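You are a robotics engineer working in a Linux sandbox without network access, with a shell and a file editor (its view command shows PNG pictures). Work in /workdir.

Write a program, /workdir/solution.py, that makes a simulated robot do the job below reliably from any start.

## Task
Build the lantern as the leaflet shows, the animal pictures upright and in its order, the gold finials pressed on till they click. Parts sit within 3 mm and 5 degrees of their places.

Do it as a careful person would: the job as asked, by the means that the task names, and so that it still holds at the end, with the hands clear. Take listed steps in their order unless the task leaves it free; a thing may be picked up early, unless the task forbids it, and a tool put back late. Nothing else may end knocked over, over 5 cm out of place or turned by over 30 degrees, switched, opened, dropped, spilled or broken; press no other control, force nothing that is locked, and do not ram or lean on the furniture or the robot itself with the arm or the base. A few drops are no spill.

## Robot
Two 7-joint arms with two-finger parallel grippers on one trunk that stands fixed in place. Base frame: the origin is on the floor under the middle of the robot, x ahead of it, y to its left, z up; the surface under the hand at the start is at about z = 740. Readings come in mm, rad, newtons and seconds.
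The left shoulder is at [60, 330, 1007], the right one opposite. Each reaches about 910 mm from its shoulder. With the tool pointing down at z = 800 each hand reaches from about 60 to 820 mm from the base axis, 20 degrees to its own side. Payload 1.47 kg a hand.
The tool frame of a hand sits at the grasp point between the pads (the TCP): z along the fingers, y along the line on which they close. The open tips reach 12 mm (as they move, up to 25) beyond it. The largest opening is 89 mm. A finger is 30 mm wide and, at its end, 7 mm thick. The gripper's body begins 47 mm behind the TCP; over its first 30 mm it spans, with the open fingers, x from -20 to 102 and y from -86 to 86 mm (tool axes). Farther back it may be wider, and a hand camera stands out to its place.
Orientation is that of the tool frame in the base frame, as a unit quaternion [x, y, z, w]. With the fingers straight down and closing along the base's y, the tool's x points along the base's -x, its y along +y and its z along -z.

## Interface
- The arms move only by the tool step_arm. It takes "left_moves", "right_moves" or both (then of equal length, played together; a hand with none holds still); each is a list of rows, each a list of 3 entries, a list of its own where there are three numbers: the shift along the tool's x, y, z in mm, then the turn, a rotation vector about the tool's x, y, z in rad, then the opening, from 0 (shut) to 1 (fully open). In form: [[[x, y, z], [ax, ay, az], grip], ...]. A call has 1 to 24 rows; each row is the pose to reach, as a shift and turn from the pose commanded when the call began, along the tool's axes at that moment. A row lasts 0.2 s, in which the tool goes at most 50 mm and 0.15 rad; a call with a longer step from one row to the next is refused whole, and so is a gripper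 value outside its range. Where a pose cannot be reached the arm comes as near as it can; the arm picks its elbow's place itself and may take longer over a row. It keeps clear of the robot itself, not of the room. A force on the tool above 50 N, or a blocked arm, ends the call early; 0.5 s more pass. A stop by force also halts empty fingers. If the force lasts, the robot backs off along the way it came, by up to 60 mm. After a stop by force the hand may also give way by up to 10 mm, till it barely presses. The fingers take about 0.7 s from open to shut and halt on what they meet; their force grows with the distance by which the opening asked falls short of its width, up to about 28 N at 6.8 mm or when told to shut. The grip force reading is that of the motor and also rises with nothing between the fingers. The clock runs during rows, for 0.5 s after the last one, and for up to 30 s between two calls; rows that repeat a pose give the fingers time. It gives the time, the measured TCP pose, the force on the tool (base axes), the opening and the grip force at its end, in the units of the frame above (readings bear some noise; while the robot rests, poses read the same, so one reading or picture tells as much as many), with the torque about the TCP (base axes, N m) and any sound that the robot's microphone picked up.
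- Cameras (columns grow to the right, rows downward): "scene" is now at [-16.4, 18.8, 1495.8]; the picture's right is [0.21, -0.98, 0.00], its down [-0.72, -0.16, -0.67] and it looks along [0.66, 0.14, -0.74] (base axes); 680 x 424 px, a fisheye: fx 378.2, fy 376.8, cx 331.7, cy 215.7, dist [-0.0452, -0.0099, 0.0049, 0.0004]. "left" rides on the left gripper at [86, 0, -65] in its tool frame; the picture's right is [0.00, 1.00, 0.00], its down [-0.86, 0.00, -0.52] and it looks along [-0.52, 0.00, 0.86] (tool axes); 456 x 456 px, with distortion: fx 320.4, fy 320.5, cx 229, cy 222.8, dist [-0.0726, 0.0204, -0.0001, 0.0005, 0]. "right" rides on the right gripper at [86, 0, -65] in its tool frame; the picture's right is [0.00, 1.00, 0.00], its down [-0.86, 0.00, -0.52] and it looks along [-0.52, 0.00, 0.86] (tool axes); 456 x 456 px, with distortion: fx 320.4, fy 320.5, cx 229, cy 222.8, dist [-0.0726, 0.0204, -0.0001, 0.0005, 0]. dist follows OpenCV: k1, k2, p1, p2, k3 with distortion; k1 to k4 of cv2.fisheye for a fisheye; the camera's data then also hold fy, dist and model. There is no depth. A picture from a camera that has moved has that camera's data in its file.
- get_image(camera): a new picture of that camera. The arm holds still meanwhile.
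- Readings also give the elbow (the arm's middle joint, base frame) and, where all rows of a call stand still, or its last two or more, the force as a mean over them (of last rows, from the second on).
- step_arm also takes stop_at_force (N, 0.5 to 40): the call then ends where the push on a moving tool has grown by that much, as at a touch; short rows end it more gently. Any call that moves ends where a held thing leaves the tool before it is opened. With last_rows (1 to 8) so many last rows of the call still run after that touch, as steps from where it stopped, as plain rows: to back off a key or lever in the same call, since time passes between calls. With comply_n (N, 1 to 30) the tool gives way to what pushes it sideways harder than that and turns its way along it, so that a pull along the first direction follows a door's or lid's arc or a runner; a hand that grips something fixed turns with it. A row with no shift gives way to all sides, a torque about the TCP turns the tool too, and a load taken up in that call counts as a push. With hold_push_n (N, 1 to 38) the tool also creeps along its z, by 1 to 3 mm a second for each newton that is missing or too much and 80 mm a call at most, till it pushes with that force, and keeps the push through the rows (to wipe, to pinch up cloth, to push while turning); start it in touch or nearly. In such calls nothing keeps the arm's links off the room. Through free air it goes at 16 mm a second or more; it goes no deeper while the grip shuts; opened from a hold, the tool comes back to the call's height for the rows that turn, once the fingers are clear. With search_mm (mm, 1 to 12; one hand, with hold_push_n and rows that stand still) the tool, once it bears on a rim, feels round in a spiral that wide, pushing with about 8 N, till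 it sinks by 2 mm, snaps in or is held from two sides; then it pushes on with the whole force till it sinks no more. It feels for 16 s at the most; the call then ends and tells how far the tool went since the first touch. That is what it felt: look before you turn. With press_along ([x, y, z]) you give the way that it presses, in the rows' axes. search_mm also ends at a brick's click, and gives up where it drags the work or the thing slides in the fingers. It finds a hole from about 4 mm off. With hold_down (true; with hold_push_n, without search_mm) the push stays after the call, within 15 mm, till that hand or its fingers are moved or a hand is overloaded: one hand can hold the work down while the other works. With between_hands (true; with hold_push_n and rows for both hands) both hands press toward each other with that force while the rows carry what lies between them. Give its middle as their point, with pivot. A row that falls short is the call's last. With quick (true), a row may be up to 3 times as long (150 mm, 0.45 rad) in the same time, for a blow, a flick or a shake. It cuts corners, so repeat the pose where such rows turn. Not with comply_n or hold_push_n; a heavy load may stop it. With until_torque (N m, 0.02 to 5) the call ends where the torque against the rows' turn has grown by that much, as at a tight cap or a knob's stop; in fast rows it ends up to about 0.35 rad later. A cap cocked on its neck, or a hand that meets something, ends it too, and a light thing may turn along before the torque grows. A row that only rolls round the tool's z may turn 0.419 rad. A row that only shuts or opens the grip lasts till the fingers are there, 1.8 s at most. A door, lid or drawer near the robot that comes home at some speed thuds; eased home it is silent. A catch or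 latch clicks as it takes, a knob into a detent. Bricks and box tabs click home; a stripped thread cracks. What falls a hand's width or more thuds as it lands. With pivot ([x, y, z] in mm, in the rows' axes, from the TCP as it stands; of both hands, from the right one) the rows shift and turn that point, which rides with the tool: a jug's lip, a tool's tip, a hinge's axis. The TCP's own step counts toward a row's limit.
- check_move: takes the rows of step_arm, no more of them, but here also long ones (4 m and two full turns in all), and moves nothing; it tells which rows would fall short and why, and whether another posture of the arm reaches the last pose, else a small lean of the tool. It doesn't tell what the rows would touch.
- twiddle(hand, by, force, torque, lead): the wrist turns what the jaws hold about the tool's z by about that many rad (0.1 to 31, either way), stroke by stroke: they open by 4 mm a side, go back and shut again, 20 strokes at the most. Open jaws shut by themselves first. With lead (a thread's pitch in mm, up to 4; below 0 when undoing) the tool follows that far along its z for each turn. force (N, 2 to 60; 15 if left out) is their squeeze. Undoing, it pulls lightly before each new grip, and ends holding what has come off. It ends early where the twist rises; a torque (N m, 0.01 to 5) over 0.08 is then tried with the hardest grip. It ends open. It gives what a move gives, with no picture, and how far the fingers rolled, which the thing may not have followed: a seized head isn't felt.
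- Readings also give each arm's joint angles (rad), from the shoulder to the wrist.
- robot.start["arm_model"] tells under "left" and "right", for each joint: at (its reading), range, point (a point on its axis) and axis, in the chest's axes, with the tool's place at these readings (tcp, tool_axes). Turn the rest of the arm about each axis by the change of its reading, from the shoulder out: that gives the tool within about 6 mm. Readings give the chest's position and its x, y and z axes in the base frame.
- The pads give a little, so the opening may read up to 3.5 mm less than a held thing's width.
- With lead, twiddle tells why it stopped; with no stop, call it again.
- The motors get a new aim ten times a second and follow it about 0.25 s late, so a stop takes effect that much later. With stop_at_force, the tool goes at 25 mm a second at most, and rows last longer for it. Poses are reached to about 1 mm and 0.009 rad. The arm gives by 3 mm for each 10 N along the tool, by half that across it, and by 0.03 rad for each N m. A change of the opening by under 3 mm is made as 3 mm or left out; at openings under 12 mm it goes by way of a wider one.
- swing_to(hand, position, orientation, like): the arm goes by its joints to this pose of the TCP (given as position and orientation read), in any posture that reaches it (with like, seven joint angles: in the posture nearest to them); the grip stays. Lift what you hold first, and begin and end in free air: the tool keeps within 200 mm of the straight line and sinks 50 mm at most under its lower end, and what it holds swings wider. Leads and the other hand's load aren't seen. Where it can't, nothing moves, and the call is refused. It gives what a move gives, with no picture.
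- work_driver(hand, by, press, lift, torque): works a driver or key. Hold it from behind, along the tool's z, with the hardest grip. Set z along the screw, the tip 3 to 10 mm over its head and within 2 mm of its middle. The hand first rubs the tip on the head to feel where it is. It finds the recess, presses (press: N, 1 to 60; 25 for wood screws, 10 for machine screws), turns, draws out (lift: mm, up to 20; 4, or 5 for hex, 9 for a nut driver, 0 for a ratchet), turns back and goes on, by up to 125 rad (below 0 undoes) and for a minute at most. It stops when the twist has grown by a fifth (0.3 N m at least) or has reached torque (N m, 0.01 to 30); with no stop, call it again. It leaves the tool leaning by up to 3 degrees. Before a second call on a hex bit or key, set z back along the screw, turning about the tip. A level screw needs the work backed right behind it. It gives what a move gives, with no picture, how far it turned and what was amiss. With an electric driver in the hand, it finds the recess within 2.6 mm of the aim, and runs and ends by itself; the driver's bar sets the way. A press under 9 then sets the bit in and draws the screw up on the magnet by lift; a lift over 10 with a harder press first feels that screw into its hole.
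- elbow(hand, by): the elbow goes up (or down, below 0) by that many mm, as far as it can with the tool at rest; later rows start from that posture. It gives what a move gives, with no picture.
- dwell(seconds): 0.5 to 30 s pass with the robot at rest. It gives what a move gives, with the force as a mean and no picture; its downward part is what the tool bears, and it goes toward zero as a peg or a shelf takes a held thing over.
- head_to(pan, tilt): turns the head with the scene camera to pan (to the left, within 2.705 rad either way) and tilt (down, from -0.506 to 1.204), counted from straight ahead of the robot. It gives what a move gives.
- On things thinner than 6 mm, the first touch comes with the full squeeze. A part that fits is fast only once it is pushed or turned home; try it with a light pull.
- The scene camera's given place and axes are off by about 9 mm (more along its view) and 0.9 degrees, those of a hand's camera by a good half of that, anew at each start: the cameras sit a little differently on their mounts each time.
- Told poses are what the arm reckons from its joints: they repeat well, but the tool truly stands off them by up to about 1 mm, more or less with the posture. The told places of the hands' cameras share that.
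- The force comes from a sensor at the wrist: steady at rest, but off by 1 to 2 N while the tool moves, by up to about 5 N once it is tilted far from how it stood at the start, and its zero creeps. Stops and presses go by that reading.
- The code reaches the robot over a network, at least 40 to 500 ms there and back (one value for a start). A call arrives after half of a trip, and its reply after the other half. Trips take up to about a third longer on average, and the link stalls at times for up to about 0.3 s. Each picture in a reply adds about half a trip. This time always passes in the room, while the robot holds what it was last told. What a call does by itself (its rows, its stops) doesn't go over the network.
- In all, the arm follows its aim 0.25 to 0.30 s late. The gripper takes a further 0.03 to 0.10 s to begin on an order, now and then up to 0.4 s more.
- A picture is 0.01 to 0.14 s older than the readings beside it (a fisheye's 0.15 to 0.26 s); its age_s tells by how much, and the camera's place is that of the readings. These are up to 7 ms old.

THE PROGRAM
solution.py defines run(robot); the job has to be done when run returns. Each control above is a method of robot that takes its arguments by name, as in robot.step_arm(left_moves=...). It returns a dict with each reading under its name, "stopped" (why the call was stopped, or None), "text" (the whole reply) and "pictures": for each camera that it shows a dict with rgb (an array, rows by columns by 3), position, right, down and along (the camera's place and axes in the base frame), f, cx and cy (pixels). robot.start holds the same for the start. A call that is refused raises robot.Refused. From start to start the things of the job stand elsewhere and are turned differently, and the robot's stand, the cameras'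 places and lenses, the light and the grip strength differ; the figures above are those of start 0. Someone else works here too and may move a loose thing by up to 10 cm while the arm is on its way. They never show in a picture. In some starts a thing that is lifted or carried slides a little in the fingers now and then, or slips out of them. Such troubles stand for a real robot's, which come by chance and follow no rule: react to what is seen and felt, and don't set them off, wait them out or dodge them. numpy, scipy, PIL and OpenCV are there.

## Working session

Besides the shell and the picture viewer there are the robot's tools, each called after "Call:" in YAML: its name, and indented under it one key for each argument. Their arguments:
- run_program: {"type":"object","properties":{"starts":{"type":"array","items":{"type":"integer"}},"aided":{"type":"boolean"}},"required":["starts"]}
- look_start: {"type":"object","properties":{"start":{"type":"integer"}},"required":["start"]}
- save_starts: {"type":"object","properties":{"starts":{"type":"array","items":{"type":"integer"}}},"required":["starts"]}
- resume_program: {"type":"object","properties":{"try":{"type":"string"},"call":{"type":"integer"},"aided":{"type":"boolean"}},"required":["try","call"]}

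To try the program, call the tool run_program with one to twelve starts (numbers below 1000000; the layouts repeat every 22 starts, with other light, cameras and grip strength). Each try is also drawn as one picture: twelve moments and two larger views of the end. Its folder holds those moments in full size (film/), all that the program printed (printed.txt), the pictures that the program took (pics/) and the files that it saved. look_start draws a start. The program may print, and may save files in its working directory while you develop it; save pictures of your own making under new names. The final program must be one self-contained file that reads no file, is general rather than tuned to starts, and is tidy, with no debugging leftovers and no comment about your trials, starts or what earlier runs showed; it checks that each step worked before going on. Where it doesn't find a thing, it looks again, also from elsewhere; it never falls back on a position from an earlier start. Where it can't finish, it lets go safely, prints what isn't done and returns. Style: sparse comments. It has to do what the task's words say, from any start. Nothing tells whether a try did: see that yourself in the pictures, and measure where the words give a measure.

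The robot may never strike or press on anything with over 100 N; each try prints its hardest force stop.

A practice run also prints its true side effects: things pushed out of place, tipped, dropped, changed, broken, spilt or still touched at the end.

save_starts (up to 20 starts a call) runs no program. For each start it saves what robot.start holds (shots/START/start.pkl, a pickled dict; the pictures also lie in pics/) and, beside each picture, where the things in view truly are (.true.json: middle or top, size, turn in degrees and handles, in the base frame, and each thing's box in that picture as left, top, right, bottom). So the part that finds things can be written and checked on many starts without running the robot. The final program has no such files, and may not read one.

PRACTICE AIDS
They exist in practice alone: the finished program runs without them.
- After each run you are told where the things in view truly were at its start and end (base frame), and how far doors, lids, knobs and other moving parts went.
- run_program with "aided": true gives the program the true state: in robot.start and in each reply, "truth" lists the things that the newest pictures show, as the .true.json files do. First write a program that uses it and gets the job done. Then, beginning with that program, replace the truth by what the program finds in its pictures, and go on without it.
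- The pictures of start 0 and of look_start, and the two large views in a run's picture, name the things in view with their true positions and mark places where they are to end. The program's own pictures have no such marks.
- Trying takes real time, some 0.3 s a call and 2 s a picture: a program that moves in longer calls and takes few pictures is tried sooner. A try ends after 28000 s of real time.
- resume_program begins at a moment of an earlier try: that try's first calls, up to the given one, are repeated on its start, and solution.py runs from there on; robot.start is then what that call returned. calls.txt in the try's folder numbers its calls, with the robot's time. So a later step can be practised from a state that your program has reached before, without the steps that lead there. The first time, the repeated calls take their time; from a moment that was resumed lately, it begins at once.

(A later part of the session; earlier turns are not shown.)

```bash
cd /workdir/stage && cat g_job.py
```

```text
# ---------------------------------------------------------------- looking and getting about

PARKS = {'left': from_above((260, 540, 1100), rad(45)), 'right': from_above((400, -330, 1100), 0)}
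OVERVIEW = {'left': ((-200, 450), (60, 420), (100, 90), (-200, 70)), 'right': ((-190, -350), (70, -330))}
WRIST = block(55, 55, (-330, -190))


class Worker:
    def __init__(self, robot):
        self.bot, self.world = Bot(robot), World()
        self.cameras = {name: Camera() for name in ('scene', 'left', 'right')}
        self.unexplored = [([block(2000, 2000, (0, 170))], shift(z=TABLE))]
        self.base, self.built = None, {}

    def look(self, arm=None):
        """A view from an arm's camera or, without one, from the head."""
        name = arm.name if arm else 'scene'
        self.bot.call('dwell', seconds=0.5)
        picture = self.bot.call('get_image', camera=name)['pictures'][name]
        axes = np.column_stack([picture[key] for key in ('right', 'down', 'along')])
        told = arm.at @ MOUNT if arm else pose(picture['position'], rot(rotvec(axes)))
        hands = [(finger_blocks(a.gap + 2.8 * bool(a.part)) + BODY * (a is not arm), a.at) for a in self.bot.arms]
        return View(picture, told, self.cameras[name], hands)

    def room(self, arm, *without):
        other = self.bot.other(arm)
        return Room(self.world, self.bot.arms, self.world.groups(arm.part, *without) + self.unexplored +
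                    [(hand_blocks(other.gap) + [WRIST], other.at)])

    def go(self, arm, goal):
        distance, bend = apart(arm.aim, goal)
        if distance > 10 or bend > 0.06:
            load = apply(arm.part.T, skin(arm.part.shape.blocks, 12)) if arm.part else np.zeros((0, 3))
            A, postures, B = self.room(arm).route(arm, goal, apply(inv(arm.at), np.vstack([load, load - 18 * EZ])))
            if A is not arm.aim:
                arm.move(A, within=5)
            steps = [q for a, b in zip(postures, postures[1:])
                     for q in np.linspace(a, b, 2 + int(np.abs(a - b)[:6].max() / 0.9))[1:]]
            for q in steps[:-1]:
                arm.swing(arm.chain.forward(q)[0], q)
            arm.swing(B, steps[-1])
        if apart(arm.aim, goal)[0] > 2:
            arm.move(goal)

    def park(self, arm):
        self.go(arm, PARKS[arm.name])

    def travel(self, arm, goal):
        other = self.bot.other(arm)
        if not other.part:
            self.park(other)
        self.go(arm, goal)

    def views_of(self, arm, *aims):
        """Views from those of the vantages that the arm can get to."""
        views = []
        for aim in aims:
            T = self.room(arm).vantage(arm, *aim)
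            try:
                if T is not None:
                    self.travel(arm, T)
                    arm.jaws(FULL_GAP)
                    views.append(self.look(arm))
            except Lost:
                raise
            except Trouble as trouble:
                print('skipped a view:', trouble)
        return views

    def overview(self, arm):
        middle = (self.world.low + self.world.high) / 2
        return self.views_of(arm, *[(np.r_[middle + spot, TABLE], 450) for spot in OVERVIEW[arm.name]])

    def scene(self):
        for arm in self.bot.arms:
            self.park(arm)
        return self.look()

    def calibrate(self, arm, views):
        """Find how the camera sits on the hand, from the open fingertips and from the base seen from all round."""
        middle, ring = pos(self.base.T) + DECK * EZ, rad(vec(0, 72, 144, -144, -72))
        views = views + self.views_of(arm, *[(middle + 45 * vec(np.sin(a), np.cos(a), 0), 320, rad(20), a, spin)
                                             for a, spin in zip(ring, rad(vec(0, 70, 130, -130, -70)))])
        camera, sigma = self.cameras[arm.name], (5, 5, 8, 0.008, 0.008, 0.008)
        tips = [Sight(view, OPEN_TIPS) for view in views[-4:]]
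        for sight in tips:
            sight.screens = Boxes([(KNUCKLES, sight.view.told @ inv(MOUNT))])

        def mounted(x):
            camera.fix = nudge(x)
            return [inv(MOUNT @ camera.fix)] * len(tips)

        first = max((Fit(tips, mounted, sigma, reach, vec(0, 0, z)) for z, reach in product((-8, 0, 8), (15, 30))),
                    key=lambda fit: fit.score).x
        mounted(first)
        views = [v for v in views if v.inside(v.project(middle), 20)[0]]
        starts = [shift(x, y) @ self.base.T for x, y in product((-30, 0, 30), repeat=2)]
        B = self.world.fit(views, BASE, starts, pose(middle), (10, 10, 0, 0, 0, 0.2), 22, [self.base])[1]

        def poses(x):
            base, offsets = B @ level(x[6:9], x[9]), x[10:].reshape(-1, 3)
            return mounted(x) + [inv(shift(*off) @ view.T) @ base for view, off in zip(views, offsets)]

        for reach in (15, 7, 5):
            fit = Fit(tips + [Sight(view, BASE) for view in views], poses,
                      sigma + (3, 3, 0.6, 0.01) + (0.35,) * 3 * len(views), reach, first)
            first = fit.x
        if len(views) < 3 or fit.score < 0.7:
            raise Trouble('the %s camera does not show the base clearly' % arm.name)
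        camera.fix, self.base.T = nudge(fit.x[:6]), B @ level((fit.x[6], fit.x[7], 0), fit.x[9])

    def find_base(self, views):
        for view in views:
            for score, T in self.world.find([view], BASE, standing(0, np.pi / 2, 6)):
                if score > 0.2:
                    return level(pos(T), wrap(yaw_of(T), np.pi / 2))
        raise Trouble('the base is not to be seen')

    def survey(self):
        self.bot.call('head_to', pan=0.15, tilt=0.85)
        self.world.find_table(self.look())
        views = [self.scene()]
        self.world.find_table(views[0])
        self.world.things, self.base = [], None
        for arm in self.bot.arms:
            own = self.overview(arm)
            views += own
            self.base = self.base or self.world.add(BASE, self.find_base(views))
            self.calibrate(arm, own)
        head = views[0]
        head.camera.fix = nudge(Fit([Sight(head, BASE)], lambda x: [inv(head.told @ nudge(x)) @ self.base.T],
                                    (5, 5, 8, 0.012, 0.012, 0.012), 22).x)
        self.world.find_table(head)
        self.world.survey(views)
        self.built, self.unexplored = {self.base: np.eye(4)}, []

    def loose(self, kind):
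        return [t for t in self.world.things if t.shape is kind.shape and t not in self.built]

    def views_around(self, point):
        point = np.r_[point[:2], TABLE]
        arm = min((a for a in self.bot.arms if not a.part), key=lambda a: norm(point - a.chain.shoulder))
        return self.views_of(arm, (point, 420), (point, 420, rad(20), np.pi / 2))

    def sweep(self):
        """Look all over the table for the parts that aren't known."""
        views = [self.scene()] + [view for arm in self.bot.arms if not arm.part for view in self.overview(arm)]
        for kind in KINDS.values():
            missing = len(kind.places) - sum(t.shape is kind.shape for t in self.world.things)
            if missing > 0:
                self.world.find_strays(views, kind, missing)

    def seek(self, kind, part):
        """Look for a part that went astray: first around where it was, then all over the table."""
        self.world.things.remove(part)
        views = self.views_around(part.middle)
        found = views and self.world.find_strays(views, kind, 1, (part.middle, 160))
        if not found:
            self.sweep()
        elif norm(found[0].middle - part.middle) < 20:
            found[0].failed = part.failed

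    def fit_lantern(self, views, B, reach):
        """Fit the base and the posts, or the frame once that is on; gives the fit and the pose of the base."""
        top = [t for t in self.built if t.shape is FRAME]
        self.shift_lantern(B)
        pairs = list(product(views, top or [t for t in self.built if t.shape in (BASE, POST)]))
        fit = Fit([Sight(view, t.shape, self.world.others(t), bool(top)) for view, t in pairs],
                  lambda x: [inv(view.T) @ B @ level(x[:3], x[3]) @ self.built[t] for view, t in pairs],
                  (3, 3, 0.5, 0.015), reach)
        return fit, B @ level(fit.x[:3], fit.x[3])

    def seek_lantern(self):
        views, things = self.views_around(pos(self.base.T)), self.world.things
        mark = next((t for t in self.built if t.shape is FRAME), self.base)
        rests = standing(self.built[mark][2, 3], np.pi / 2, 6)
        self.world.things = [t for t in things if t not in self.built]
        try:
            found = self.world.find(views, mark.shape, rests, 1, (mark.middle, 130))
        finally:
            self.world.things = things
        starts = [self.base.T] + [level((*pos(T)[:2], TABLE), wrap(yaw_of(T), np.pi / 2)) for _, T in found]
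        self.shift_lantern(max((self.fit_lantern(views, B, 15) for B in starts), key=lambda f: f[0].score)[1])

    def shift_lantern(self, B):
        for thing, place in self.built.items():
            thing.T = raised(B, TABLE - B[2, 3]) @ place

    def sharpen(self, views, part, T):
        """Of the level poses around T, the one at which most of the part's edges show."""
        sights = [Sight(view, part.shape, self.world.others(part), True) for view in views]
        shifts = apply(turn(yaw_of(views[-1].T) * EZ), np.mgrid[-4:4.1:0.4, -8:8.1:0.4, :1].reshape(3, -1).T)
        middle = pose(apply(T, part.shape.middle))
        turned = [middle @ turn(rad(a) * EZ) @ inv(middle) @ T for a in (0, -2, 2)]
        shown = np.array([sum(sight.evidence(S, shifts) for sight in sights) for S in turned])
        a, k = np.unravel_index(np.argmax(shown), shown.shape)
        return shift(*shifts[k]) @ turned[a]

    def refine(self, views, part, starts, frame, sigma, reach=22):
        """A rough fit and then a close one; gives how well the part shows, and its pose."""
        rough, T = self.world.fit(views, part.shape, starts, frame, sigma, reach, [part])
        fit, T = self.world.fit(views, part.shape, [self.sharpen(views, part, T)], frame, np.array(sigma) / 3, 3,
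                                [part], True)
        return fit.score * (fit.count >= 20 and rough.score > 0.25), T

    def locate(self, kind, part, views):
        """Measure a loose part, or one in the other hand, from close by."""
        T, middle = part.T, pose(part.middle)
        if any(arm.part is part for arm in self.bot.arms):
            sigma = (2, 1.5, 3, 0.01, 0.06 if kind.thin or kind.shape is CANDLE else 0.01, 0.015)
            score, T = max((self.refine(views, part, [raised(T, -z) for z in np.arange(0, 15, step)],
                                        T @ shift(*kind.shape.middle), sigma, reach)
                            for step, reach in ((7, 22), (4, 10))), key=lambda found: found[0])
        else:
            if kind.thin:
                score, T = self.refine(views, part, [T], T, (3, 4, 0.2, 0.06, 0, 0.1))
                T = level(pos(T), yaw_of(T))
            else:
                other_way = [end_for_end(T, kind.shape.middle)] * int(T[2, 0] > 0.7 and kind.shape is not CANDLE)
                score, T = self.refine(views, part, [T] + other_way, middle, (6, 6, 0.2, 0, 0, 0.15))
            if part.strayed:
                others = [self.refine(views, part, [T], middle, (8, 8, 8, 0.12, 0.12, 0.15))]
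                for rests in kind.rests if kind.shape in (FINIAL, RAIL) else ():
                    starts = [centred(rest, kind.shape, part.middle) for rest in rests]
                    others.append(self.refine(views, part, starts, middle, (6, 6, 0.2, 0, 0, 0.15)))
                others = [o for o in others if apply(o[1], kind.shape.points)[:, 2].min() > TABLE - 3]
                score, T = max([(score, T)] + others, key=lambda o: o[0] + 0.18 * (o[1] is T))
        if score < (0.52 if kind.thin else 0.4):
            raise Lost(part)
        return T

    def has_slid(self, arm, height, ledge):
        """Whether a held part that bears at that height has slid down in the fingers and is in, not on the ledge."""
        part, ahead = arm.part, unit(cross(arm.at[:3, 1], EZ))
        sight = Sight(self.look(arm), part.shape, self.world.others(part), True)
        along, down = np.mgrid[-2.5:2.6:0.25, -2:2.1:0.25].reshape(2, -1, 1)
        inside, caught = (sight.evidence(part.T, along * ahead - (down + slide) * EZ, 0).max()
                          for slide in (height, above(height - ledge - 1)))
        return inside > 1.1 * caught

    def measure_lantern(self, view):
        """The pose of the base as this view and its arm have it."""
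        fit, B = self.fit_lantern([view], self.base.T, 10)
        if fit.score < 0.35:
            raise Lost(self.base)
        ahead = unit(view.T[:3, 2] * (1, 1, 0))
        depth = (pos(B) - pos(self.base.T)) @ ahead
        # A low camera tells the frame's distance poorly.
        if any(t.shape is FRAME for t in self.built) and view.T[2, 2] > -0.7 and abs(depth) < 3.5:
            B = shift(*(-depth * ahead)) @ B
        self.shift_lantern(B)
        return B

    def shows(self, part, view):
        """Whether the view shows a built-in part at its place."""
        middle = shift(*part.shape.middle)
        goal = self.measure_lantern(view) @ self.built[part]
        sigma = (1, 1, 1, 0.015, 0.015, 0.02)
        fit, T = self.world.fit([view], part.shape, [goal], goal @ middle, sigma, 5, [part], True)
        distance, bend = apart(T @ middle, goal @ middle)
        return fit.score > 0.5 and distance < 2.5 and bend < 0.06


# ---------------------------------------------------------------- building

# A thin edge or a point gets a few mm in between the shut fingertips; if they sink lower than this, nothing is there.
MISSING = -6.5


class Guess:
    """Where an opening may truly lie, counted from its measured place, after the tries that missed it."""

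    spots = np.mgrid[-5:5.1:0.25, -5:5.1:0.25].reshape(2, -1).T

    def __init__(self):
        self.chance = (1 + self.spots ** 2 @ (0.14, 0.22)) ** -3

    def fits(self, offsets, play=1.0):
        return np.exp(-(((self.spots - offsets[..., None, :]) / play) ** 4).sum(-1))

    def best(self):
        return self.spots[np.argmax(self.fits(self.spots) @ self.chance)]

    def missed(self, offset, end):
        """`end` is 1 or -1 where the part bore on that end of its x axis, else 0."""
        self.chance *= 1 - 0.9 * self.fits(offset)
        if end:
            self.chance *= np.where(end * (offset - self.spots)[:, 0] > 0.6, 1, 0.1)

    def met_chamfer(self, offset, met):
        near = self.fits(offset, 2.5)
        self.chance *= 0.15 + (near if met else 1 - near)


class Builder(Worker):
    def take(self, kind, part, hold, planned):
        """Take the part, which the hold expects to be at the pose `planned`."""
        arm, giver, relative = hold.arm, self.bot.other(hold.arm), inv(planned) @ hold.T
        part.failed.append(hold)
        hover, views = raised(part.T @ relative @ hold.grip, HOVER), []
        # One view from above shows neither the face of a pane nor how a stray part leans.
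        aside = self.room(arm).aside(arm, hover, kind.opening) if kind.thin or part.strayed else []
        arm.jaws(min(arm.opening, kind.opening))
        for stop in aside + [hover]:
            self.travel(arm, stop)
            arm.jaws(kind.opening)
            views.append(self.look(arm))
        T = self.locate(kind, part, views)
        distance, bend = apart(part.T @ relative @ hold.grip, T @ relative @ hold.grip)
        tool = T @ relative @ hold.grip
        if giver.part is not part:
            part.T = part.home = T
            if distance > 15 or bend > 0.25 or self.room(arm, part).stance(arm, tool, kind.opening, HOVER) == np.inf:
                raise Remeasured('it lies otherwise than it seemed')
        arm.move(raised(tool, HOVER - 12), step=6)
        if arm.feel(tool, 5, 5):
            arm.withdraw(60 * EZ)
            raise Trouble('the fingers met something on their way down')
        arm.jaws(0)
        wedged = tilt_of(relative) > 0.1 and 1.5 < arm.gap - kind.width < 8
        if abs(arm.gap - kind.width) > 1.5 + kind.width / 15 and not wedged:
            arm.jaws(kind.opening)
            arm.withdraw(HOVER * EZ)
            raise Trouble('the fingers missed it')
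        if giver.part is part:
            giver.let_go(kind.opening)
            giver.withdraw(-HOVER * giver.at[:3, 2])
        gripped = T if wedged else T @ relative
        gripped = raised(gripped, (apply(T, kind.shape.middle) - apply(gripped, kind.shape.middle))[2])
        off = inv(tool) @ arm.at
        arm.part, arm.width, part.failed, part.strayed = part, arm.gap, [], False
        arm.grip = inv(gripped) @ tool @ pose(pos(off) * (1, 0, 1), rot(rotvec(off[:3, :3]) * EY))
        arm.withdraw(HOVER * EZ)
        if wedged:
            self.put_aside(kind, arm, self.room(arm).spots(kind))
            raise Trouble('it had to be fetched out to get a straight grip')

    def lower(self, arm, goal, height, force):
        """Bring the held part down on its goal from a height till it bears; gives how far above the goal it is."""
        tool = goal @ arm.grip
        start = raised(arm.at, above(tool[2, 3] + height + 9 - arm.at[2, 3]))
        arm.send([start] + between(start, raised(tool, height + 9), 8) + [raised(tool, height + h) for h in (7, 5)])
        arm.feel(raised(tool, -10), force, 2.5 if height > 70 else 1.3)
        return arm.part.T[2, 3] - goal[2, 3]

    def bearing_end(self, arm):
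        """Lean a little on a part that has caught: 1 or -1 for the end of its x axis that bears, else 0."""
        force, moment = arm.force, arm.moment
        arm.feel(raised(arm.aim, -4), 15, 2)
        push = max(arm.force[2] - force[2], 2)
        point = pos(arm.at) + 1000 * cross(EZ, arm.moment - moment) / push
        end = apply(inv(arm.part.T), point)[0]
        return np.sign(end) * (abs(end) > 20)

    def feel_in(self, kind, arm, goal, ledge, push):
        """Lower the held part to its goal, trying around it while it catches on the ledge; gives its height."""
        guess, height, looked, flat = Guess(), arm.part.T[2, 3] - goal[2, 3] - 9, np.inf, kind.entry
        for _ in range(20):
            offset = guess.best()
            height = self.lower(arm, goal @ shift(*offset), height, push)
            if kind.shape is POST and height > 0.6 * ledge:
                flat = max(flat, height)
                guess.met_chamfer(offset, height < flat - 0.7)
                if height < flat - 0.7:
                    arm.feel(raised(arm.at, -height - 10), 8, 1.3)
                    height = arm.part.T[2, 3] - goal[2, 3]
            if height < 0.6 * ledge:
                return height
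            if height < kind.may_slide and abs(height - looked) > 3:
                if self.has_slid(arm, height, ledge):
                    return height
                looked = height
            guess.missed(offset, self.bearing_end(arm) if kind.shape is RAIL else 0)
        arm.withdraw(LOOK * EZ)
        raise Trouble('it does not go in')

    def set_down(self, kind, arm, T):
        part = arm.part
        self.travel(arm, raised(T, 45) @ arm.grip)
        self.feel_in(kind, arm, T, 14, 3.5)
        arm.let_go(kind.release)
        part.T = T
        arm.withdraw(HOVER * EZ)

    def put_aside(self, kind, arm, spots):
        """Put the held part down on the first of the spots where that works; a spot is a list of poses."""
        room = self.room(arm)
        for poses in spots[:5]:
            hold = min((room.hold(kind, arm, arm.grip, T, HOVER) for T in poses), key=lambda h: h.cost)
            try:
                if hold.cost < 10:
                    return self.set_down(kind, arm, hold.T)
            except Lost:
                raise
            except Trouble as trouble:
                print('putting it down:', trouble)
        raise Trouble('there is no place to put it down')

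    def seat(self, kind, arm, place):
        """Feel the held part into its place and let go; tells whether it surely went all the way."""
        part = arm.part
        self.travel(arm, raised(self.base.T @ place, kind.entry + LOOK) @ arm.grip)
        goal = self.measure_lantern(self.look(arm)) @ place
        try:
            height = self.feel_in(kind, arm, goal, kind.ledge, kind.push)
            if height > 2.5:
                arm.feel(raised(arm.at, -height - 12), 12, 2.5)
                height = part.T[2, 3] - goal[2, 3]
        except Lost:
            print('it slipped out over its place')
            height = np.inf
        arm.let_go(kind.release)
        self.built[part], part.T = place, self.base.T @ place
        arm.withdraw(HOVER * EZ)
        return abs(height) < 2.5

    def press(self, part, near, forces, clicks):
        """Press on a built-in part with the shut fingertips, harder each time, till there is one more click.

        Gives the arm that did it, and how far the part then stands above its place.
        """
        low, high = max(part.shape.blocks, key=lambda b: b[1, 2])
        top = apply(part.T, np.r_[(low + high)[:2] / 2, high[2]])
        room, options = Room(self.world, self.bot.arms, self.world.groups(part)), []
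        for arm, spin in product(self.bot.arms, rad(np.arange(0, 360, 30))):
            T = from_above(top, heading(top - arm.chain.shoulder) + spin) @ shift(z=-reach_of_tips(0))
            cost = room.stance(arm, T, 0, 50) + abs(np.sin(spin)) - np.cos(spin) / 4 + 2 * (arm is not near)
            options.append((cost, arm, T))
        cost, arm, T = min(options, key=lambda option: option[0])
        if cost == np.inf:
            raise Trouble('the fingertips cannot get at it')
        arm.jaws(0)
        self.travel(arm, raised(T, 40))
        height = 25
        for force in (*forces, 0):
            arm.send([raised(arm.at, 3), raised(T, height + 10), raised(T, height + 7), raised(T, height + 5)])
            arm.feel(raised(T, -9), 3, 2.5)
            height = arm.at[2, 3] - T[2, 3]
            if not force or height < MISSING or self.bot.clicks > clicks:
                break
            arm.feel(raised(arm.at, -50), force, 2)
        arm.withdraw(50 * EZ)
        return arm, height

    def secure(self, kind, part, arm, sure, clicks):
        """Check a part that has been let go at its place, and press it home where that is needed."""
        if part not in self.built:
            return
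        if kind.shape is FINIAL:
            arm, height = self.press(part, arm, (15, 25, 35, 40), clicks)
        elif self.shows(part, self.look(arm)) and sure:
            return
        else:
            arm, height = self.press(part, arm, (10,), self.bot.clicks)
        if MISSING < height < 3.5:
            self.measure_lantern(self.look(arm))
            if kind.shape is FINIAL and self.bot.clicks == clicks:
                print('a finial was pressed as hard as can be, but was not heard to click')
            return
        del self.built[part]
        part.T = raised(part.T, height)
        raise Trouble('it stands too high') if height > 0 else Lost(part)

    def vacant(self, kind):
        taken = [place for part, place in self.built.items() if part.shape is kind.shape]
        return [place for place in kind.places if all(apart(place, other)[0] > 10 for other in taken)]

    def stand_up(self, kind, part):
        """Take a part that lies on its side, turn it upright and pass it to the other hand."""
        toppled, room = TOPPLED[kind.shape], Room(self.world, self.bot.arms, self.world.groups(part))
        takes = ([Hold(0.0, arm, arm.grip, part.T) for arm in self.bot.arms if arm.part] or
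                 room.holds(toppled, part.T, failed=part.failed))
        best = np.inf, None
        for take, (cost, grip) in product(takes, kind.grips):
            if take.cost + cost < best[0]:
                holds = [take, *room.passing(kind, take, Hold(0.0, self.bot.other(take.arm), grip, None))]
                best = min(best, (cost + sum(h.cost for h in holds), holds), key=lambda option: option[0])
        if best[1] is None:
            raise Trouble('no grip can stand it up')
        take, give, again = best[1]
        if not take.arm.part:
            self.take(toppled, part, take, part.T)
        self.travel(give.arm, give.T @ give.arm.grip)
        self.take(kind, part, again, give.T)

    def install(self, kind):
        """Bring one part to a vacant place; gives what `secure` needs to know."""
        if not self.loose(kind):
            self.sweep()
        if not self.loose(kind):
            raise Trouble('it is not to be seen')
        holder = next((arm for arm in self.bot.arms if arm.part), None)
        for part in self.loose(kind) if kind.shape in TOPPLED else ():
            if (holder.part is part and holder.grip[2, 2] > -0.6) if holder else tilt_of(part.T) > 1:
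                self.stand_up(kind, part)
                break
        B = self.base.T
        places = [B @ place for place in self.vacant(kind)]
        part, holds = plan(self.world, self.bot.arms, kind, self.loose(kind), places)
        if not holds[0].arm.part:
            self.take(kind, part, holds[0], part.T)
        for down, again in zip(holds[1::2], holds[2::2]):
            if kind.thin:
                self.travel(down.arm, down.T @ down.arm.grip)
            else:
                self.set_down(kind, down.arm, down.T)
            self.take(kind, part, again, down.T)
        arm, clicks = holds[-1].arm, self.bot.clicks
        return part, arm, self.seat(kind, arm, inv(B) @ holds[-1].T), clicks

    def recover(self, kind, trouble, tries):
        holder = next((arm for arm in self.bot.arms if arm.part), None)
        if isinstance(trouble, Lost) and trouble.part is self.base:
            self.seek_lantern()
        elif isinstance(trouble, Lost) and not holder:
            self.seek(kind, trouble.part)
        elif holder and tries % (4 if kind.shape is POST else 2) == 0:
            self.put_aside(kind, holder, [[holder.part.home]] + ([] if kind.thin else self.room(holder).spots(kind)))
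        elif not holder and tries == 9:
            self.world.things = [t for t in self.world.things if t not in self.loose(kind)]
            self.sweep()
        elif not holder and tries % 3 == 0 and not isinstance(trouble, Remeasured):
            for part in self.loose(kind):
                self.seek(kind, part)

    def persist(self, name, step, *arguments):
        """Carry out a step with a kind of part, putting right what goes wrong."""
        last = None
        for tries in range(14):
            try:
                if last:
                    self.recover(KINDS[name], last, tries)
                return step(KINDS[name], *arguments)
            except Trouble as trouble:
                print('%s: %s' % (name, trouble))
                last = trouble
        raise last

    def build(self):
        for last in (False, False, True):
            try:
                self.survey()
                break
            except Trouble as trouble:
                print('survey:', trouble)
                if last:
                    raise
        for name, kind in KINDS.items():
            for _ in range(len(kind.places) + 4):
                if self.vacant(kind):
                    self.persist(name, self.secure, *self.persist(name, self.install))
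            if self.vacant(kind):
                raise Trouble('the %s does not stay in its place' % name)

    def leave(self):
        """Put down what is still held, take the hands away and tell what isn't done."""
        for arm in sorted(self.bot.arms, key=lambda a: not a.part):
            try:
                if arm.part:
                    kind = next(k for k in KINDS.values() if k.shape is arm.part.shape)
                    self.put_aside(kind, arm, [[arm.part.home]] + self.room(arm).spots(kind))
                self.park(arm)
            except Trouble as trouble:
                print('%s arm: %s' % (arm.name, trouble))
        undone = ['%d x %s' % (len(self.vacant(kind)), name) for name, kind in KINDS.items() if self.vacant(kind)]
        print('not built in: ' + ', '.join(undone) if undone else 'the lantern is built')


def run(robot):
    builder = Builder(robot)
    try:
        builder.build()
    except Exception as error:
        print('giving up:', error)
    builder.leave()
```

```bash
cd /workdir/stage && cat x_dev.py && cat embed.py && head -c 600 x_state.py && echo && cat exph.py && cat rp.py && cat ed.py && cat ../sm.py
```

```text
# ---- development logging
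import pickle, time, traceback
np.set_printoptions(precision=1, suppress=True, linewidth=200)
NAMES = {id(k.shape): n for n, k in KINDS.items()}
NAMES.update({id(globals()[n]): n for n in ('BASE', 'PROP', 'LEAFLET', 'CARTON', 'PAD', 'RACK', 'STAND', 'REST', 'POST_ROW')})
DEV = dict(n=0, truth=[], looks=[], t0=time.time(), depth=0, out=None, pics=0)
def P(*a):
    if DEV['out'] is None: DEV['out'] = open('log.txt', 'w')
    _print(*a, file=DEV['out'], flush=True)
import builtins
_print = builtins.print
def print(*a):
    P('!!', *a); _print(*a)
def wrapm(cls, name):
    def deco(f):
        orig = getattr(cls, name)
        setattr(cls, name, lambda *a, **k: f(orig, *a, **k))
    return deco
def err(shape, T):
    key = NAMES[id(shape)]; m = apply(T, shape.middle)
    c = [t for t in DEV['truth'] if key in t['name'] and 'stand' not in t['name'] and 'rack' not in t['name'] and 'rest' not in t['name']]
    if not c: return ''
    t = min(c, key=lambda t: norm(np.array(t['centre']) - m))
    return 'ERR %s' % (m - t['centre'] + (0, 0, 13 * (key == 'candle')))
class Spy:
    def __init__(s, robot): s.r = robot; s.start = robot.start; s.Refused = robot.Refused
    def __getattr__(s, name):
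        def call(**kw):
            DEV['n'] += 1
            try: r = getattr(s.r, name)(**kw)
            except s.Refused as e: P(' REFUSED', name, e); raise
            if name == 'get_image':
                t = r.get('truth'); DEV['truth'] = (t['things'] if isinstance(t, dict) else t) or []; DEV['pic'] = r['pictures'][kw['camera']]
            elif name not in ('dwell', 'head_to') or 'heard' in r['text']:
                h = 'right' if 'right_moves' in kw or kw.get('hand') == 'right' else 'left'
                rows = kw.get(h + '_moves', [])
                extra = ' | '.join(l for l in r['text'].split('\n') if l and not l.startswith(('left', 'right', 'time_s', 'chest', 'head')))[:200]
                st = r['stopped'] or ''
                P('  ', DEV['n'], name[:5], h[0], len(rows), kw.get('stop_at_force', ''), 't%.0f' % r['time_s'], np.array(r[h + '_position']), 'F', np.array(r[h + '_force']),
                  'g', r[h + '_finger_gap'], 'STOP' if 'force on the tool changed' in st else st, '' if st and 'heard' not in extra else extra)
            return r
        return call
@wrapm(Worker, 'look')
def _(orig, s, arm=None):
    v = orig(s, arm)
    pic = dict(DEV['pic']); pic['rgb'] = cv2.imencode('.png', np.ascontiguousarray(pic['rgb']))[1]
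    DEV['looks'].append(dict(n=DEV['n'], cam=arm.name if arm else 'scene', pic=pic, told=v.told, hands=v.hands, camera=dict(v.camera.__dict__), truth=DEV['truth'],
        things=[(NAMES[id(t.shape)], t.T.copy(), s.built.get(t)) for t in s.world.things], table=(s.world.low, s.world.high),
        held=[s.world.things.index(a.part) if a.part else None for a in s.bot.arms], q=[a.q for a in s.bot.arms]))
    P(' look', len(DEV['looks']) - 1, arm.name if arm else 'scene', 'call', DEV['n'])
    return v
@wrapm(World, 'find')
def _(orig, s, views, shape, *a, **k):
    DEV['depth'] += 1; r = orig(s, views, shape, *a, **k); DEV['depth'] -= 1
    P(' find', NAMES[id(shape)], [('%.2f' % sc, *np.round(pos(T)[:2]).astype(int).tolist()) for sc, T in r])
    return r
@wrapm(World, 'fit')
def _(orig, s, views, shape, starts, *a, **k):
    f, T = orig(s, views, shape, starts, *a, **k)
    if not DEV['depth']:
        import sys
        D = inv(starts[0]) @ T
        P(' FIT', sys._getframe(2).f_code.co_name, NAMES[id(shape)], '%.2f %d' % (f.score, f.count), 'moved', apply(T, shape.middle) - apply(starts[0], shape.middle),
          'deg', np.degrees(rotvec(D[:3, :3])), err(shape, T))
    return f, T
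_Fit = Fit
class Fit(_Fit):
    def __init__(s, *a, **k):
        _Fit.__init__(s, *a, **k); DEV['fit'] = s
@wrapm(Worker, 'measure_lantern')
def _(orig, s, view, *a):
    try: return orig(s, view, *a)
    finally:
        f = DEV['fit']; P(' LANTERN %.2f %d' % (f.score, f.count), f.x[:3], '%.2f deg' % np.degrees(f.x[3]), '->', pos(s.base.T)[:2], '%.2f' % np.degrees(yaw_of(s.base.T)))
@wrapm(Worker, 'has_slid')
def _(orig, s, arm, height, ledge):
    DEV['ev'] = []; r = orig(s, arm, height, ledge); P(' SLID', r, np.array(DEV['ev']), err(arm.part.shape, arm.part.T)); return r
@wrapm(Sight, 'evidence')
def _(orig, s, *a):
    r = orig(s, *a); DEV.setdefault('ev', []).append(r.max()); return r
@wrapm(Worker, 'calibrate')
def _(orig, s, arm, views):
    try: return orig(s, arm, views)
    finally:
        f = DEV['fit']; P(' CAL', arm.name, '%.2f %d' % (f.score, f.count), f.x[:3], np.degrees(f.x[3:6]).round(2).tolist(),
          'base', pos(s.base.T)[:2], 'z %.2f yaw %.2f' % (f.x[8], np.degrees(yaw_of(s.base.T))))
@wrapm(World, 'find_table')
def _(orig, s, v):
    orig(s, v); P(' table', s.low, s.high)
@wrapm(Builder, 'lower')
def _(orig, s, arm, goal, height, force, *a):
    r = orig(s, arm, goal, height, force, *a); P(' LOWER', NAMES[id(arm.part.shape)], 'from %.0f short %.1f' % (height, r), 'off', pos(arm.part.T)[:2] - pos(goal)[:2]); return r
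@wrapm(Builder, 'bearing_end')
def _(orig, s, arm):
    m = arm.moment; r = orig(s, arm); P(' END', r, (arm.moment - m).round(2).tolist()); return r
@wrapm(Guess, 'missed')
def _(orig, s, offset, end):
    orig(s, offset, end); P(' MISSED', offset, 'next', s.best())
@wrapm(Builder, 'press')
def _(orig, s, part, *a):
    c = s.bot.clicks; r = orig(s, part, *a); P(' PRESS', NAMES[id(part.shape)], r[0].name, 'height %.1f clicks' % r[1], s.bot.clicks - c); return r
@wrapm(Builder, 'shows')
def _(orig, s, part, *a):
    r = orig(s, part, *a)
    if not r: P(' NOT SHOWN')
    return r
_plan = plan
def plan(world, arms, kind, parts, places):
    t = time.time(); part, holds = _plan(world, arms, kind, parts, places)
    P('PLAN', NAMES[id(kind.shape)], pos(part.T)[:2].round(), '->', pos(holds[-1].T)[:2].round(), ['%s%d:%.1f' % (h.arm.name[0], ([g[1] is h.grip for g in kind.grips] + [True]).index(True), h.cost) for h in holds],
      '%.0fs' % (time.time() - t), 'call', DEV['n'], 'real %.0f' % (time.time() - DEV['t0']))
    return part, holds
@wrapm(Builder, 'build')
def _(orig, s):
    try: return orig(s)
    except Trouble: raise
    except Exception: P(traceback.format_exc()); _print('EXCEPTION'); raise
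@wrapm(Builder, 'stand_up')
def _(orig, s, kind, part):
    P('!! stand up', NAMES[id(kind.shape)], part.middle); return orig(s, kind, part)
_run = run
def run(robot):
    DEV.update(n=0, truth=[], looks=[], t0=time.time(), depth=0, out=None)
    try: _run(Spy(robot))
    except Exception: P(traceback.format_exc()); _print('EXCEPTION')
    finally:
        P('END real %.0f calls %d' % (time.time() - DEV['t0'], DEV['n'])); pickle.dump(DEV['looks'], open('looks.pkl', 'wb'))
"""python3 embed.py run... > x_state.py : survey results of earlier runs, for experiments"""
import pickle,glob,sys,json,numpy as np
out={}
for run in sys.argv[1:]:
    L=pickle.load(open(glob.glob('/workdir/runs/%s*/looks.pkl'%run)[0],'rb'))
    i=next(k for k,e in enumerate(L) if len(e['things'])>5)
    cams={}
    for e in L[:i+25]: cams[e['cam']]=dict(fix=e['camera']['fix'].tolist(),wood=np.array(e['camera']['wood']).tolist())
    out[int(run.split('start')[1])]=dict(cams=cams,table=np.array(L[i]['table']).tolist(),things=[(n,T.tolist()) for n,T,_ in L[i]['things']])
print('STATES =',repr(out))
print('''
def preset(s, key):
    st = STATES[key]; shapes = {n: (KINDS[n].shape if n in KINDS else globals()[n]) for n in NAMES.values()}
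    for n, c in st['cams'].items():
        s.cameras[n].fix, s.cameras[n].wood, s.cameras[n].settled = np.array(c['fix']), np.array(c['wood']), n != 'scene'
    s.world.low, s.world.high = np.array(st['table'])
    for n, T in st['things']: s.world.add(shapes[n], np.array(T))
    s.base = s.world.things[0]; s.built, s.unexplored = {s.base: np.eye(4)}, []
''')
STATES = {0: {'cams': {'scene': {'fix': [[1.0, 0.0, 0.0, 0.0], [0.0, 1.0, 0.0, 0.0], [0.0, 0.0, 1.0, 0.0], [0.0, 0.0, 0.0, 1.0]], 'wood': [0.20790433883666992, 0.3862130641937256, 4.3356547355651855]}, 'left': {'fix': [[0.9999242377091392, -6.340657840807824e-05, -0.012309135688691438, -3.170646243115648], [3.2745573027364904e-06, 0.999988067761383, -0.0048851124994987, 0.986380681716081], [0.012309298561415964, 0.004884702085214465, 0.9999123065821645, 9.824289779739884], [0.0, 0.0, 0.0, 1.0]], 'wood': [0.19548940658569336, 0.3707242012023926, 4.919597625732422]}, 'right': {'fix': [[0.9999708


def tr(s, arm, name='rabbit'):
    s.look(arm); t = [t for t in DEV['truth'] if name + ' pane' == t['name']]
    return t[0] if t else None
def brief(t): return t and (t['centre'], t['yaw'], t['tilt'], t['foot_top_z'])
def begin(robot):
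    st = robot.start
    if 'arm_model' not in st: st['arm_model'] = ARM_MODEL
    s = Builder(robot); preset(s, 0); arm = s.bot.arms[0]
    part = s.loose(KINDS['rabbit'])[0]; s.world.things.remove(part)
    s.travel(arm, from_above((515, 634, 880), 0))
    return s, arm
import pickle,glob,sys,os,json
import numpy as np
sys.path.insert(0,'/workdir')
from montage import mont
D=os.path.dirname(os.path.abspath(__file__))
for f in ('a_geo.py','b_vision.py','c_models.py','d_arms.py','e_world.py','f_plan.py','g_job.py'):
    exec(compile(open(D+'/'+f).read(),f,'exec'))
np.set_printoptions(precision=1,suppress=True,linewidth=170)
NAMES={id(k.shape):n for n,k in KINDS.items()}; NAMES.update({id(globals()[n]):n for n in('BASE','PROP','LEAFLET','CARTON','PAD','RACK','STAND','REST')})
SHAPES={n:(KINDS[n].shape if n in KINDS else globals()[n]) for n in NAMES.values()}
_st=pickle.load(open('/workdir/shots/0/start.pkl','rb'))
class FakeRobot: start=_st
@lru_cache(8)
def looks(run): return pickle.load(open(glob.glob('/workdir/runs/%s*/looks.pkl'%run)[0],'rb'))
def state(run,i):
    """(worker, view, arm) as at look i"""
    e=looks(run)[i]; w=Builder(FakeRobot()); cam=Camera(); cam.__dict__.update(e['camera'])
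    pic=dict(e['pic']); pic['rgb']=cv2.imdecode(pic['rgb'],1)
    w.world.low,w.world.high=e['table']; w.unexplored=[]
    for n,T,place in e['things']:
        t=w.world.add(SHAPES[n],T.copy())
        if n=='BASE': w.base=t
        if place is not None: w.built[t]=place
    for a,h,(blocks,at),q in zip(w.bot.arms,e['held'],e['hands'],e['q']):
        a.at=a.aim=at; a.q=q; a.gap=a.opening=2*blocks[0][0][1]-2.8*(h is not None and int(run[:3])>22)
        if h is not None: a.part=w.world.things[h]; a.grip=inv(a.part.T)@at
    hands=[(finger_blocks(a.gap+2.8*bool(a.part))+BODY*(a.name!=e['cam']),a.at) for a in w.bot.arms]
    v=View(pic,e['told'],cam,hands); v.truth=e['truth']
    return w,v,{a.name:a for a in w.bot.arms}.get(e['cam'])
def truth(v,shape,T):
    key=NAMES[id(shape)]; m=apply(T,shape.middle)
    c=[t for t in v.truth if key in t['name']]
    return min(c,key=lambda t:norm(np.array(t['centre'])-m)) if c else None
def bgr(view,gamma=0.7): return (255*(np.clip(view.rgb[...,::-1],0,255)/255)**gamma).astype(np.uint8).copy()
def upright(view,im): return im if view.fisheye else im[::-1,::-1].copy()
def draw(sights,Ts,zoom=3,pad=20,crop=True,reach=3,chan=False):
    view=sights[0].view; im=bgr(view)
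    if chan: im=cv2.cvtColor(np.uint8(np.clip(view.channel(sights[0].shape.colour)*170,0,255)),cv2.COLOR_GRAY2BGR)
    im=cv2.resize(im,None,fx=zoom,fy=zoom,interpolation=cv2.INTER_CUBIC); alluv=[np.zeros((0,2))]
    for s,T in zip(sights,Ts):
        M=inv(view.T)@T; s.measure(M,reach)
        if not len(s.points): continue
        uv=view.pixels(apply(M,s.points)); r=s.errors(M); alluv.append(uv)
        for p,d,w in zip(uv,r,s.weight):
            c=(0,255,0) if abs(d)<0.6 and w>0.1 else (0,255,255) if abs(d)<1.2 and w>0.1 else (255,0,255) if w>0.1 else (255,128,0)
            cv2.circle(im,tuple(np.rint((p+0.5)*zoom-0.5).astype(int)),0 if zoom<2 else 1,c,-1)
    uv=np.vstack(alluv)
    if crop and len(uv):
        a=np.maximum((uv.min(0)-pad)*zoom,0).astype(int); b=((uv.max(0)+pad)*zoom).astype(int)
        im=im[a[1]:b[1],a[0]:b[0]]
    return upright(view,im)
def wire(v,groups,im=None,zoom=1,col=(0,255,0)):
    im=cv2.resize(bgr(v),None,fx=zoom,fy=zoom,interpolation=cv2.INTER_CUBIC) if im is None else im
    for blocks,T in groups:
        for b in blocks:
            C=apply(inv(v.T)@T,corners(b))
            for i in range(8):
                for k in (1,2,4):
                    if not i&k:
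                        P=C[i]+(C[i|k]-C[i])*np.linspace(0,1,12)[:,None]; P=P[(P[:,2]>5)&(np.hypot(P[:,0],P[:,1])<(1.2 if not v.fisheye else 3)*P[:,2])]
                        if len(P)>1: cv2.polylines(im,[np.rint((v.pixels(P)+0.5)*zoom-0.5).astype(np.int32)],False,col,1)
    return im
def row(ims,out='/workdir/pics/t.png'):
    h=max(i.shape[0] for i in ims); cv2.imwrite(out,np.hstack([cv2.copyMakeBorder(i,0,h-i.shape[0],0,4,0) for i in ims]))
def grid(run,idx,cols=6,size=300,out='/workdir/pics/t.png'):
    ims=[]
    for i in idx:
        w,v,a=state(run,i); im=upright(v,bgr(v)); ims.append(cv2.resize(im,(size,size*im.shape[0]//im.shape[1]),interpolation=cv2.INTER_AREA))
    mont(ims,out,cols,labels=list(idx))
FITS=[]; _Fit=Fit
class Fit(_Fit):
    def __init__(s,*a,**k): _Fit.__init__(s,*a,**k); FITS.append(s)
def sub(f,a,b):
    s=open('/workdir/stage/'+f).read(); assert s.count(a)==1,(f,s.count(a),a); open('/workdir/stage/'+f,'w').write(s.replace(a,b))
def cut(f,a,b,new):
    """replace from start of a up to (not including) b"""
    s=open('/workdir/stage/'+f).read(); i=s.index(a); j=s.index(b,i) if b else len(s); open('/workdir/stage/'+f,'w').write(s[:i]+new+s[j:])
import sys,re,glob
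for d in sorted(sum([glob.glob('/workdir/runs/%s*'%a) for a in sys.argv[1:]],[])):
    out=[];cur=None
    for l in open(d+'/log.txt'):
        w=l.split()
        if not w: continue
        if w[0]=='PLAN': out.append(' '+w[1][:3]+('*' if l.count("'")>4 else ''))
        elif w[0]=='LOWER': out.append(':%.0f'%float(w[5]))
        elif w[0]=='PRESS': out.append('P%.0f%s'%(float(w[4]),'c'*int(w[6])))
        elif w[0]=='SLID': out.append('S'+w[1][0]+re.search(r'\[.*?\]',l).group(0).replace(' ',','))
        elif w[0]=='NOT': out.append('?')
        elif w[0]=='REFUSED': out.append('R')
        elif w[0]=='!!': out.append('<'+' '.join(w[1:])[:44].split(': ')[-1][:22]+'>')
        elif w[0]=='END' and w[1]=='real': out.append(' '+w[2]+'s')
        elif w[0]=='Traceback': out.append(' EXC')
    print(d.split('/')[-1],''.join(out).replace(':-0',':0'))
```

```bash
cd /workdir && python3 sm.py 052 | head -120
```

```text
052_start8802  can:1 pos:0 pos:15 pos:16 pos:1 rab:0 dog:4P-1 cat:0 bea:0 rai:0 rai:0 rai:0 rai:23:0 fra:0 fin*<it lies otherwise than> fin:1P-1c fin*:0:0P-1c fin*<it lies otherwise than> fin*:0:3P-1c fin*<it lies otherwise than> fin:1P-1c roo:0<the lantern is built> 2158s
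052_start8803  can:0 pos:17SF[15.8,19.4]:18:2 pos:0 pos<it went astray><stand up post [518. 22><no grip can stand it u><stand up post [518. 22><no grip can stand it u><stand up post [517.2 2><no grip can stand it u><stand up post [517.2 2><no grip can stand it u><stand up post [517.2 2><no grip can stand it u><stand up post [517.7 2><no grip can stand it u><stand up post [517.7 2><no grip can stand it u><stand up post [517.7 2><no grip can stand it u><stand up post [516.5 2><no grip can stand it u><stand up post [516.5 2><no grip can stand it u><stand up post [516.5 2><no grip can stand it u><stand up post [517.5 2><no grip can stand it u><stand up post [517.5 2><no grip can stand it u><no grip can stand it u><2 x post, 1 x rabbit, > 1040s
052_start8812  can:0 pos:16 pos:0 pos:16SF[14.3,18.,]:17:0 pos<it went astray><stand up post [626.3 1><it lies otherwise than><stand up post [629.7 1><no grip can stand it u><stand up post [627.6 1><it lies otherwise than><stand up post [599.4 1><no grip can stand it u><stand up post [599.4 1><no grip can stand it u><stand up post [627.1 1><no grip can stand it u><stand up post [627.1 1><no grip can stand it u><stand up post [627.1 1><no grip can stand it u><stand up post [630.9 1><no grip can stand it u><stand up post [630.9 1><no grip can stand it u><stand up post [630.9 1><no grip can stand it u><stand up post [672.7 1><it lies otherwise than><stand up post [665.4 1><it lies otherwise than><it lies otherwise than><1 x post, 1 x rabbit, > 1288s
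052_start8813  can:0 pos:0 pos:14 pos:0 pos:0 rab:0 dog:0 cat:0 bea*:2 rai:-1 rai:0 rai:0 rai:1 fra:0 fin:1P-1c fin:2P-0c fin:2P-0c fin*:0:1P-1c roo:1<the lantern is built> 2184s
052_start8814  can:0 pos:0 pos:15 pos:0 pos:0 rab:0 dog:0 cat*:0 bea*:0 rai:0 rai:0 rai:0 rai<the fingers met someth> rai:-1 fra:0 fin:1P-0c fin:1P-1c fin:2P-0c fin*<it lies otherwise than> fin*:0:1P-0c roo:1<the lantern is built> 2131s
052_start8815  can:-1 pos:15SF[15.3,18.8]:0 pos:0 pos:15SF[15.1,18.4]:-1 pos:14 rab:0 dog:5P0 cat:0 bea:145:145:144:145:145:144:145:145:144:144:145:145:145:144:145:144:144:145:144:148<it does not go in> bea:148:148:147:148:147:147:148:148:147:147:148:148:148:147:148:147:147:148:147:148<it does not go in>:26:26:25:26:26:25:26:26:26:26:25:25:26:25:25:25:25:26:25:25<it does not go in><there is no place to p> bea:150:151:150:150:150:150:150:150:150:149:151:150:150:150:150:129:130:130:129:131<it does not go in>:26:26:26:26:26:26:26:26:26:26:26:26:26:26:26:26:25:26:26:26<it does not go in><there is no place to p> bea:150:150:150:153:133:133:133:134:132:133:134:133:133:133:133:133:133:134:132:134<it does not go in>:44:44:44:30:30:30:30:30:30:30:30:30:30:30:30:30:30:30:30:30<it does not go in><there is no place to p> bea:155:156<it slipped out over it>?P-10<it went astray> bea<it went astray> bea<it went astray> bea<it went astray> bea<the fingers missed it> bea<it went astray> bea<it went astray> bea<it went astray> bea<it went astray> bea<it went astray> bea<the fingers missed it> bea<it went astray> bea<it went astray> bea<it went astray> bea<the fingers missed it><the fingers missed it><1 x bear, 4 x rail, 1 > 2987s
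052_start8816  can:0 pos:15 pos:23SF[14.,,23.8]:25:23ST[17.3,,9.9]P-0 pos:2 pos:15 rab:0 dog:5P-0 cat:0 bea:0 rai:25:2 rai:0 rai:0 rai<the fingers missed it> rai<it went astray><no grip reaches it><no grip reaches it><no grip reaches it><no grip reaches it><no grip reaches it><no grip reaches it><no grip reaches it><no grip reaches it><no grip reaches it><no grip reaches it><no grip reaches it><no grip reaches it><no grip reaches it><1 x rail, 1 x frame, 4> 1507s
052_start8817  can:0 pos:14SF[11.9,17.5]:14 pos:0 pos:15SF[13.9,16.3]:0 pos:0 rab:0 dog:0 cat:0 bea:0 rai:23:23:0 rai:0 rai:0 rai:0 fra:0 fin:1P-1c fin:1P-1c fin<it lies otherwise than> fin*:0:1P-0c fin*<it lies otherwise than> fin*:0<it lies otherwise than> fin:1P-1c roo:0<the lantern is built> 2117s
052_start8818  can:0 pos:0 pos:0 pos:16SF[13.,,16.9]:17:0 pos:0 rab:0 dog:0 cat:0 bea:0 rai<the left arm fell 69 m> rai:23:0 rai:0 rai:0 rai:0 fra:0 fin:1P-0c fin*:0:1P-0c fin*<it lies otherwise than> finR:1P-1c fin*<it lies otherwise than> fin:1P-1c roo:1<the lantern is built> 2126s
052_start8819  can:-1 pos:0 pos:0 pos:15SF[15.8,19.9]:15 pos:0 rab:0 dog:0 cat:0 bea:0 rai:2 rai<it lies otherwise than> rai:0 rai:0 rai:23:0 fra:0 fin:2P0c fin*:-1:1P-0c fin*:0:2P0c fin*:-1:1P-0c roo<it went astray> roo:0<the lantern is built> 2183s
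052_start8820  can:0 pos:0 pos:0 pos:0 pos:0 rab:0 dog:0 cat:0 bea:0 rai:0 rai:23:0 rai:0 rai:23:0 fra:0 fin:0P-1c fin:0P-1c fin:2P-0c fin*:0:2P-1c roo:0<the lantern is built> 2015s
052_start8821  can:-1 pos:16 pos:14 pos:15 pos:15SF[12.4,18.,]:-1 rab:-1 dog:0 cat:0 bea:-1 rai:-1 rai:0 rai:0 rai<the fingers missed it> rai<it went astray> rai:0 fra:0 fin<it lies otherwise than> fin:1P-0c fin:2P-0c fin<it lies otherwise than> fin*:0:2P-0c fin*:0:0P0c roo:1<the lantern is built> 2326s
```

```bash
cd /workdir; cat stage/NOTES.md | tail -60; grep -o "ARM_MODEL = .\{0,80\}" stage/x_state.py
```

```text
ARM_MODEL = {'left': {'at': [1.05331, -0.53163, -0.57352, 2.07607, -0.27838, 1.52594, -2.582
```

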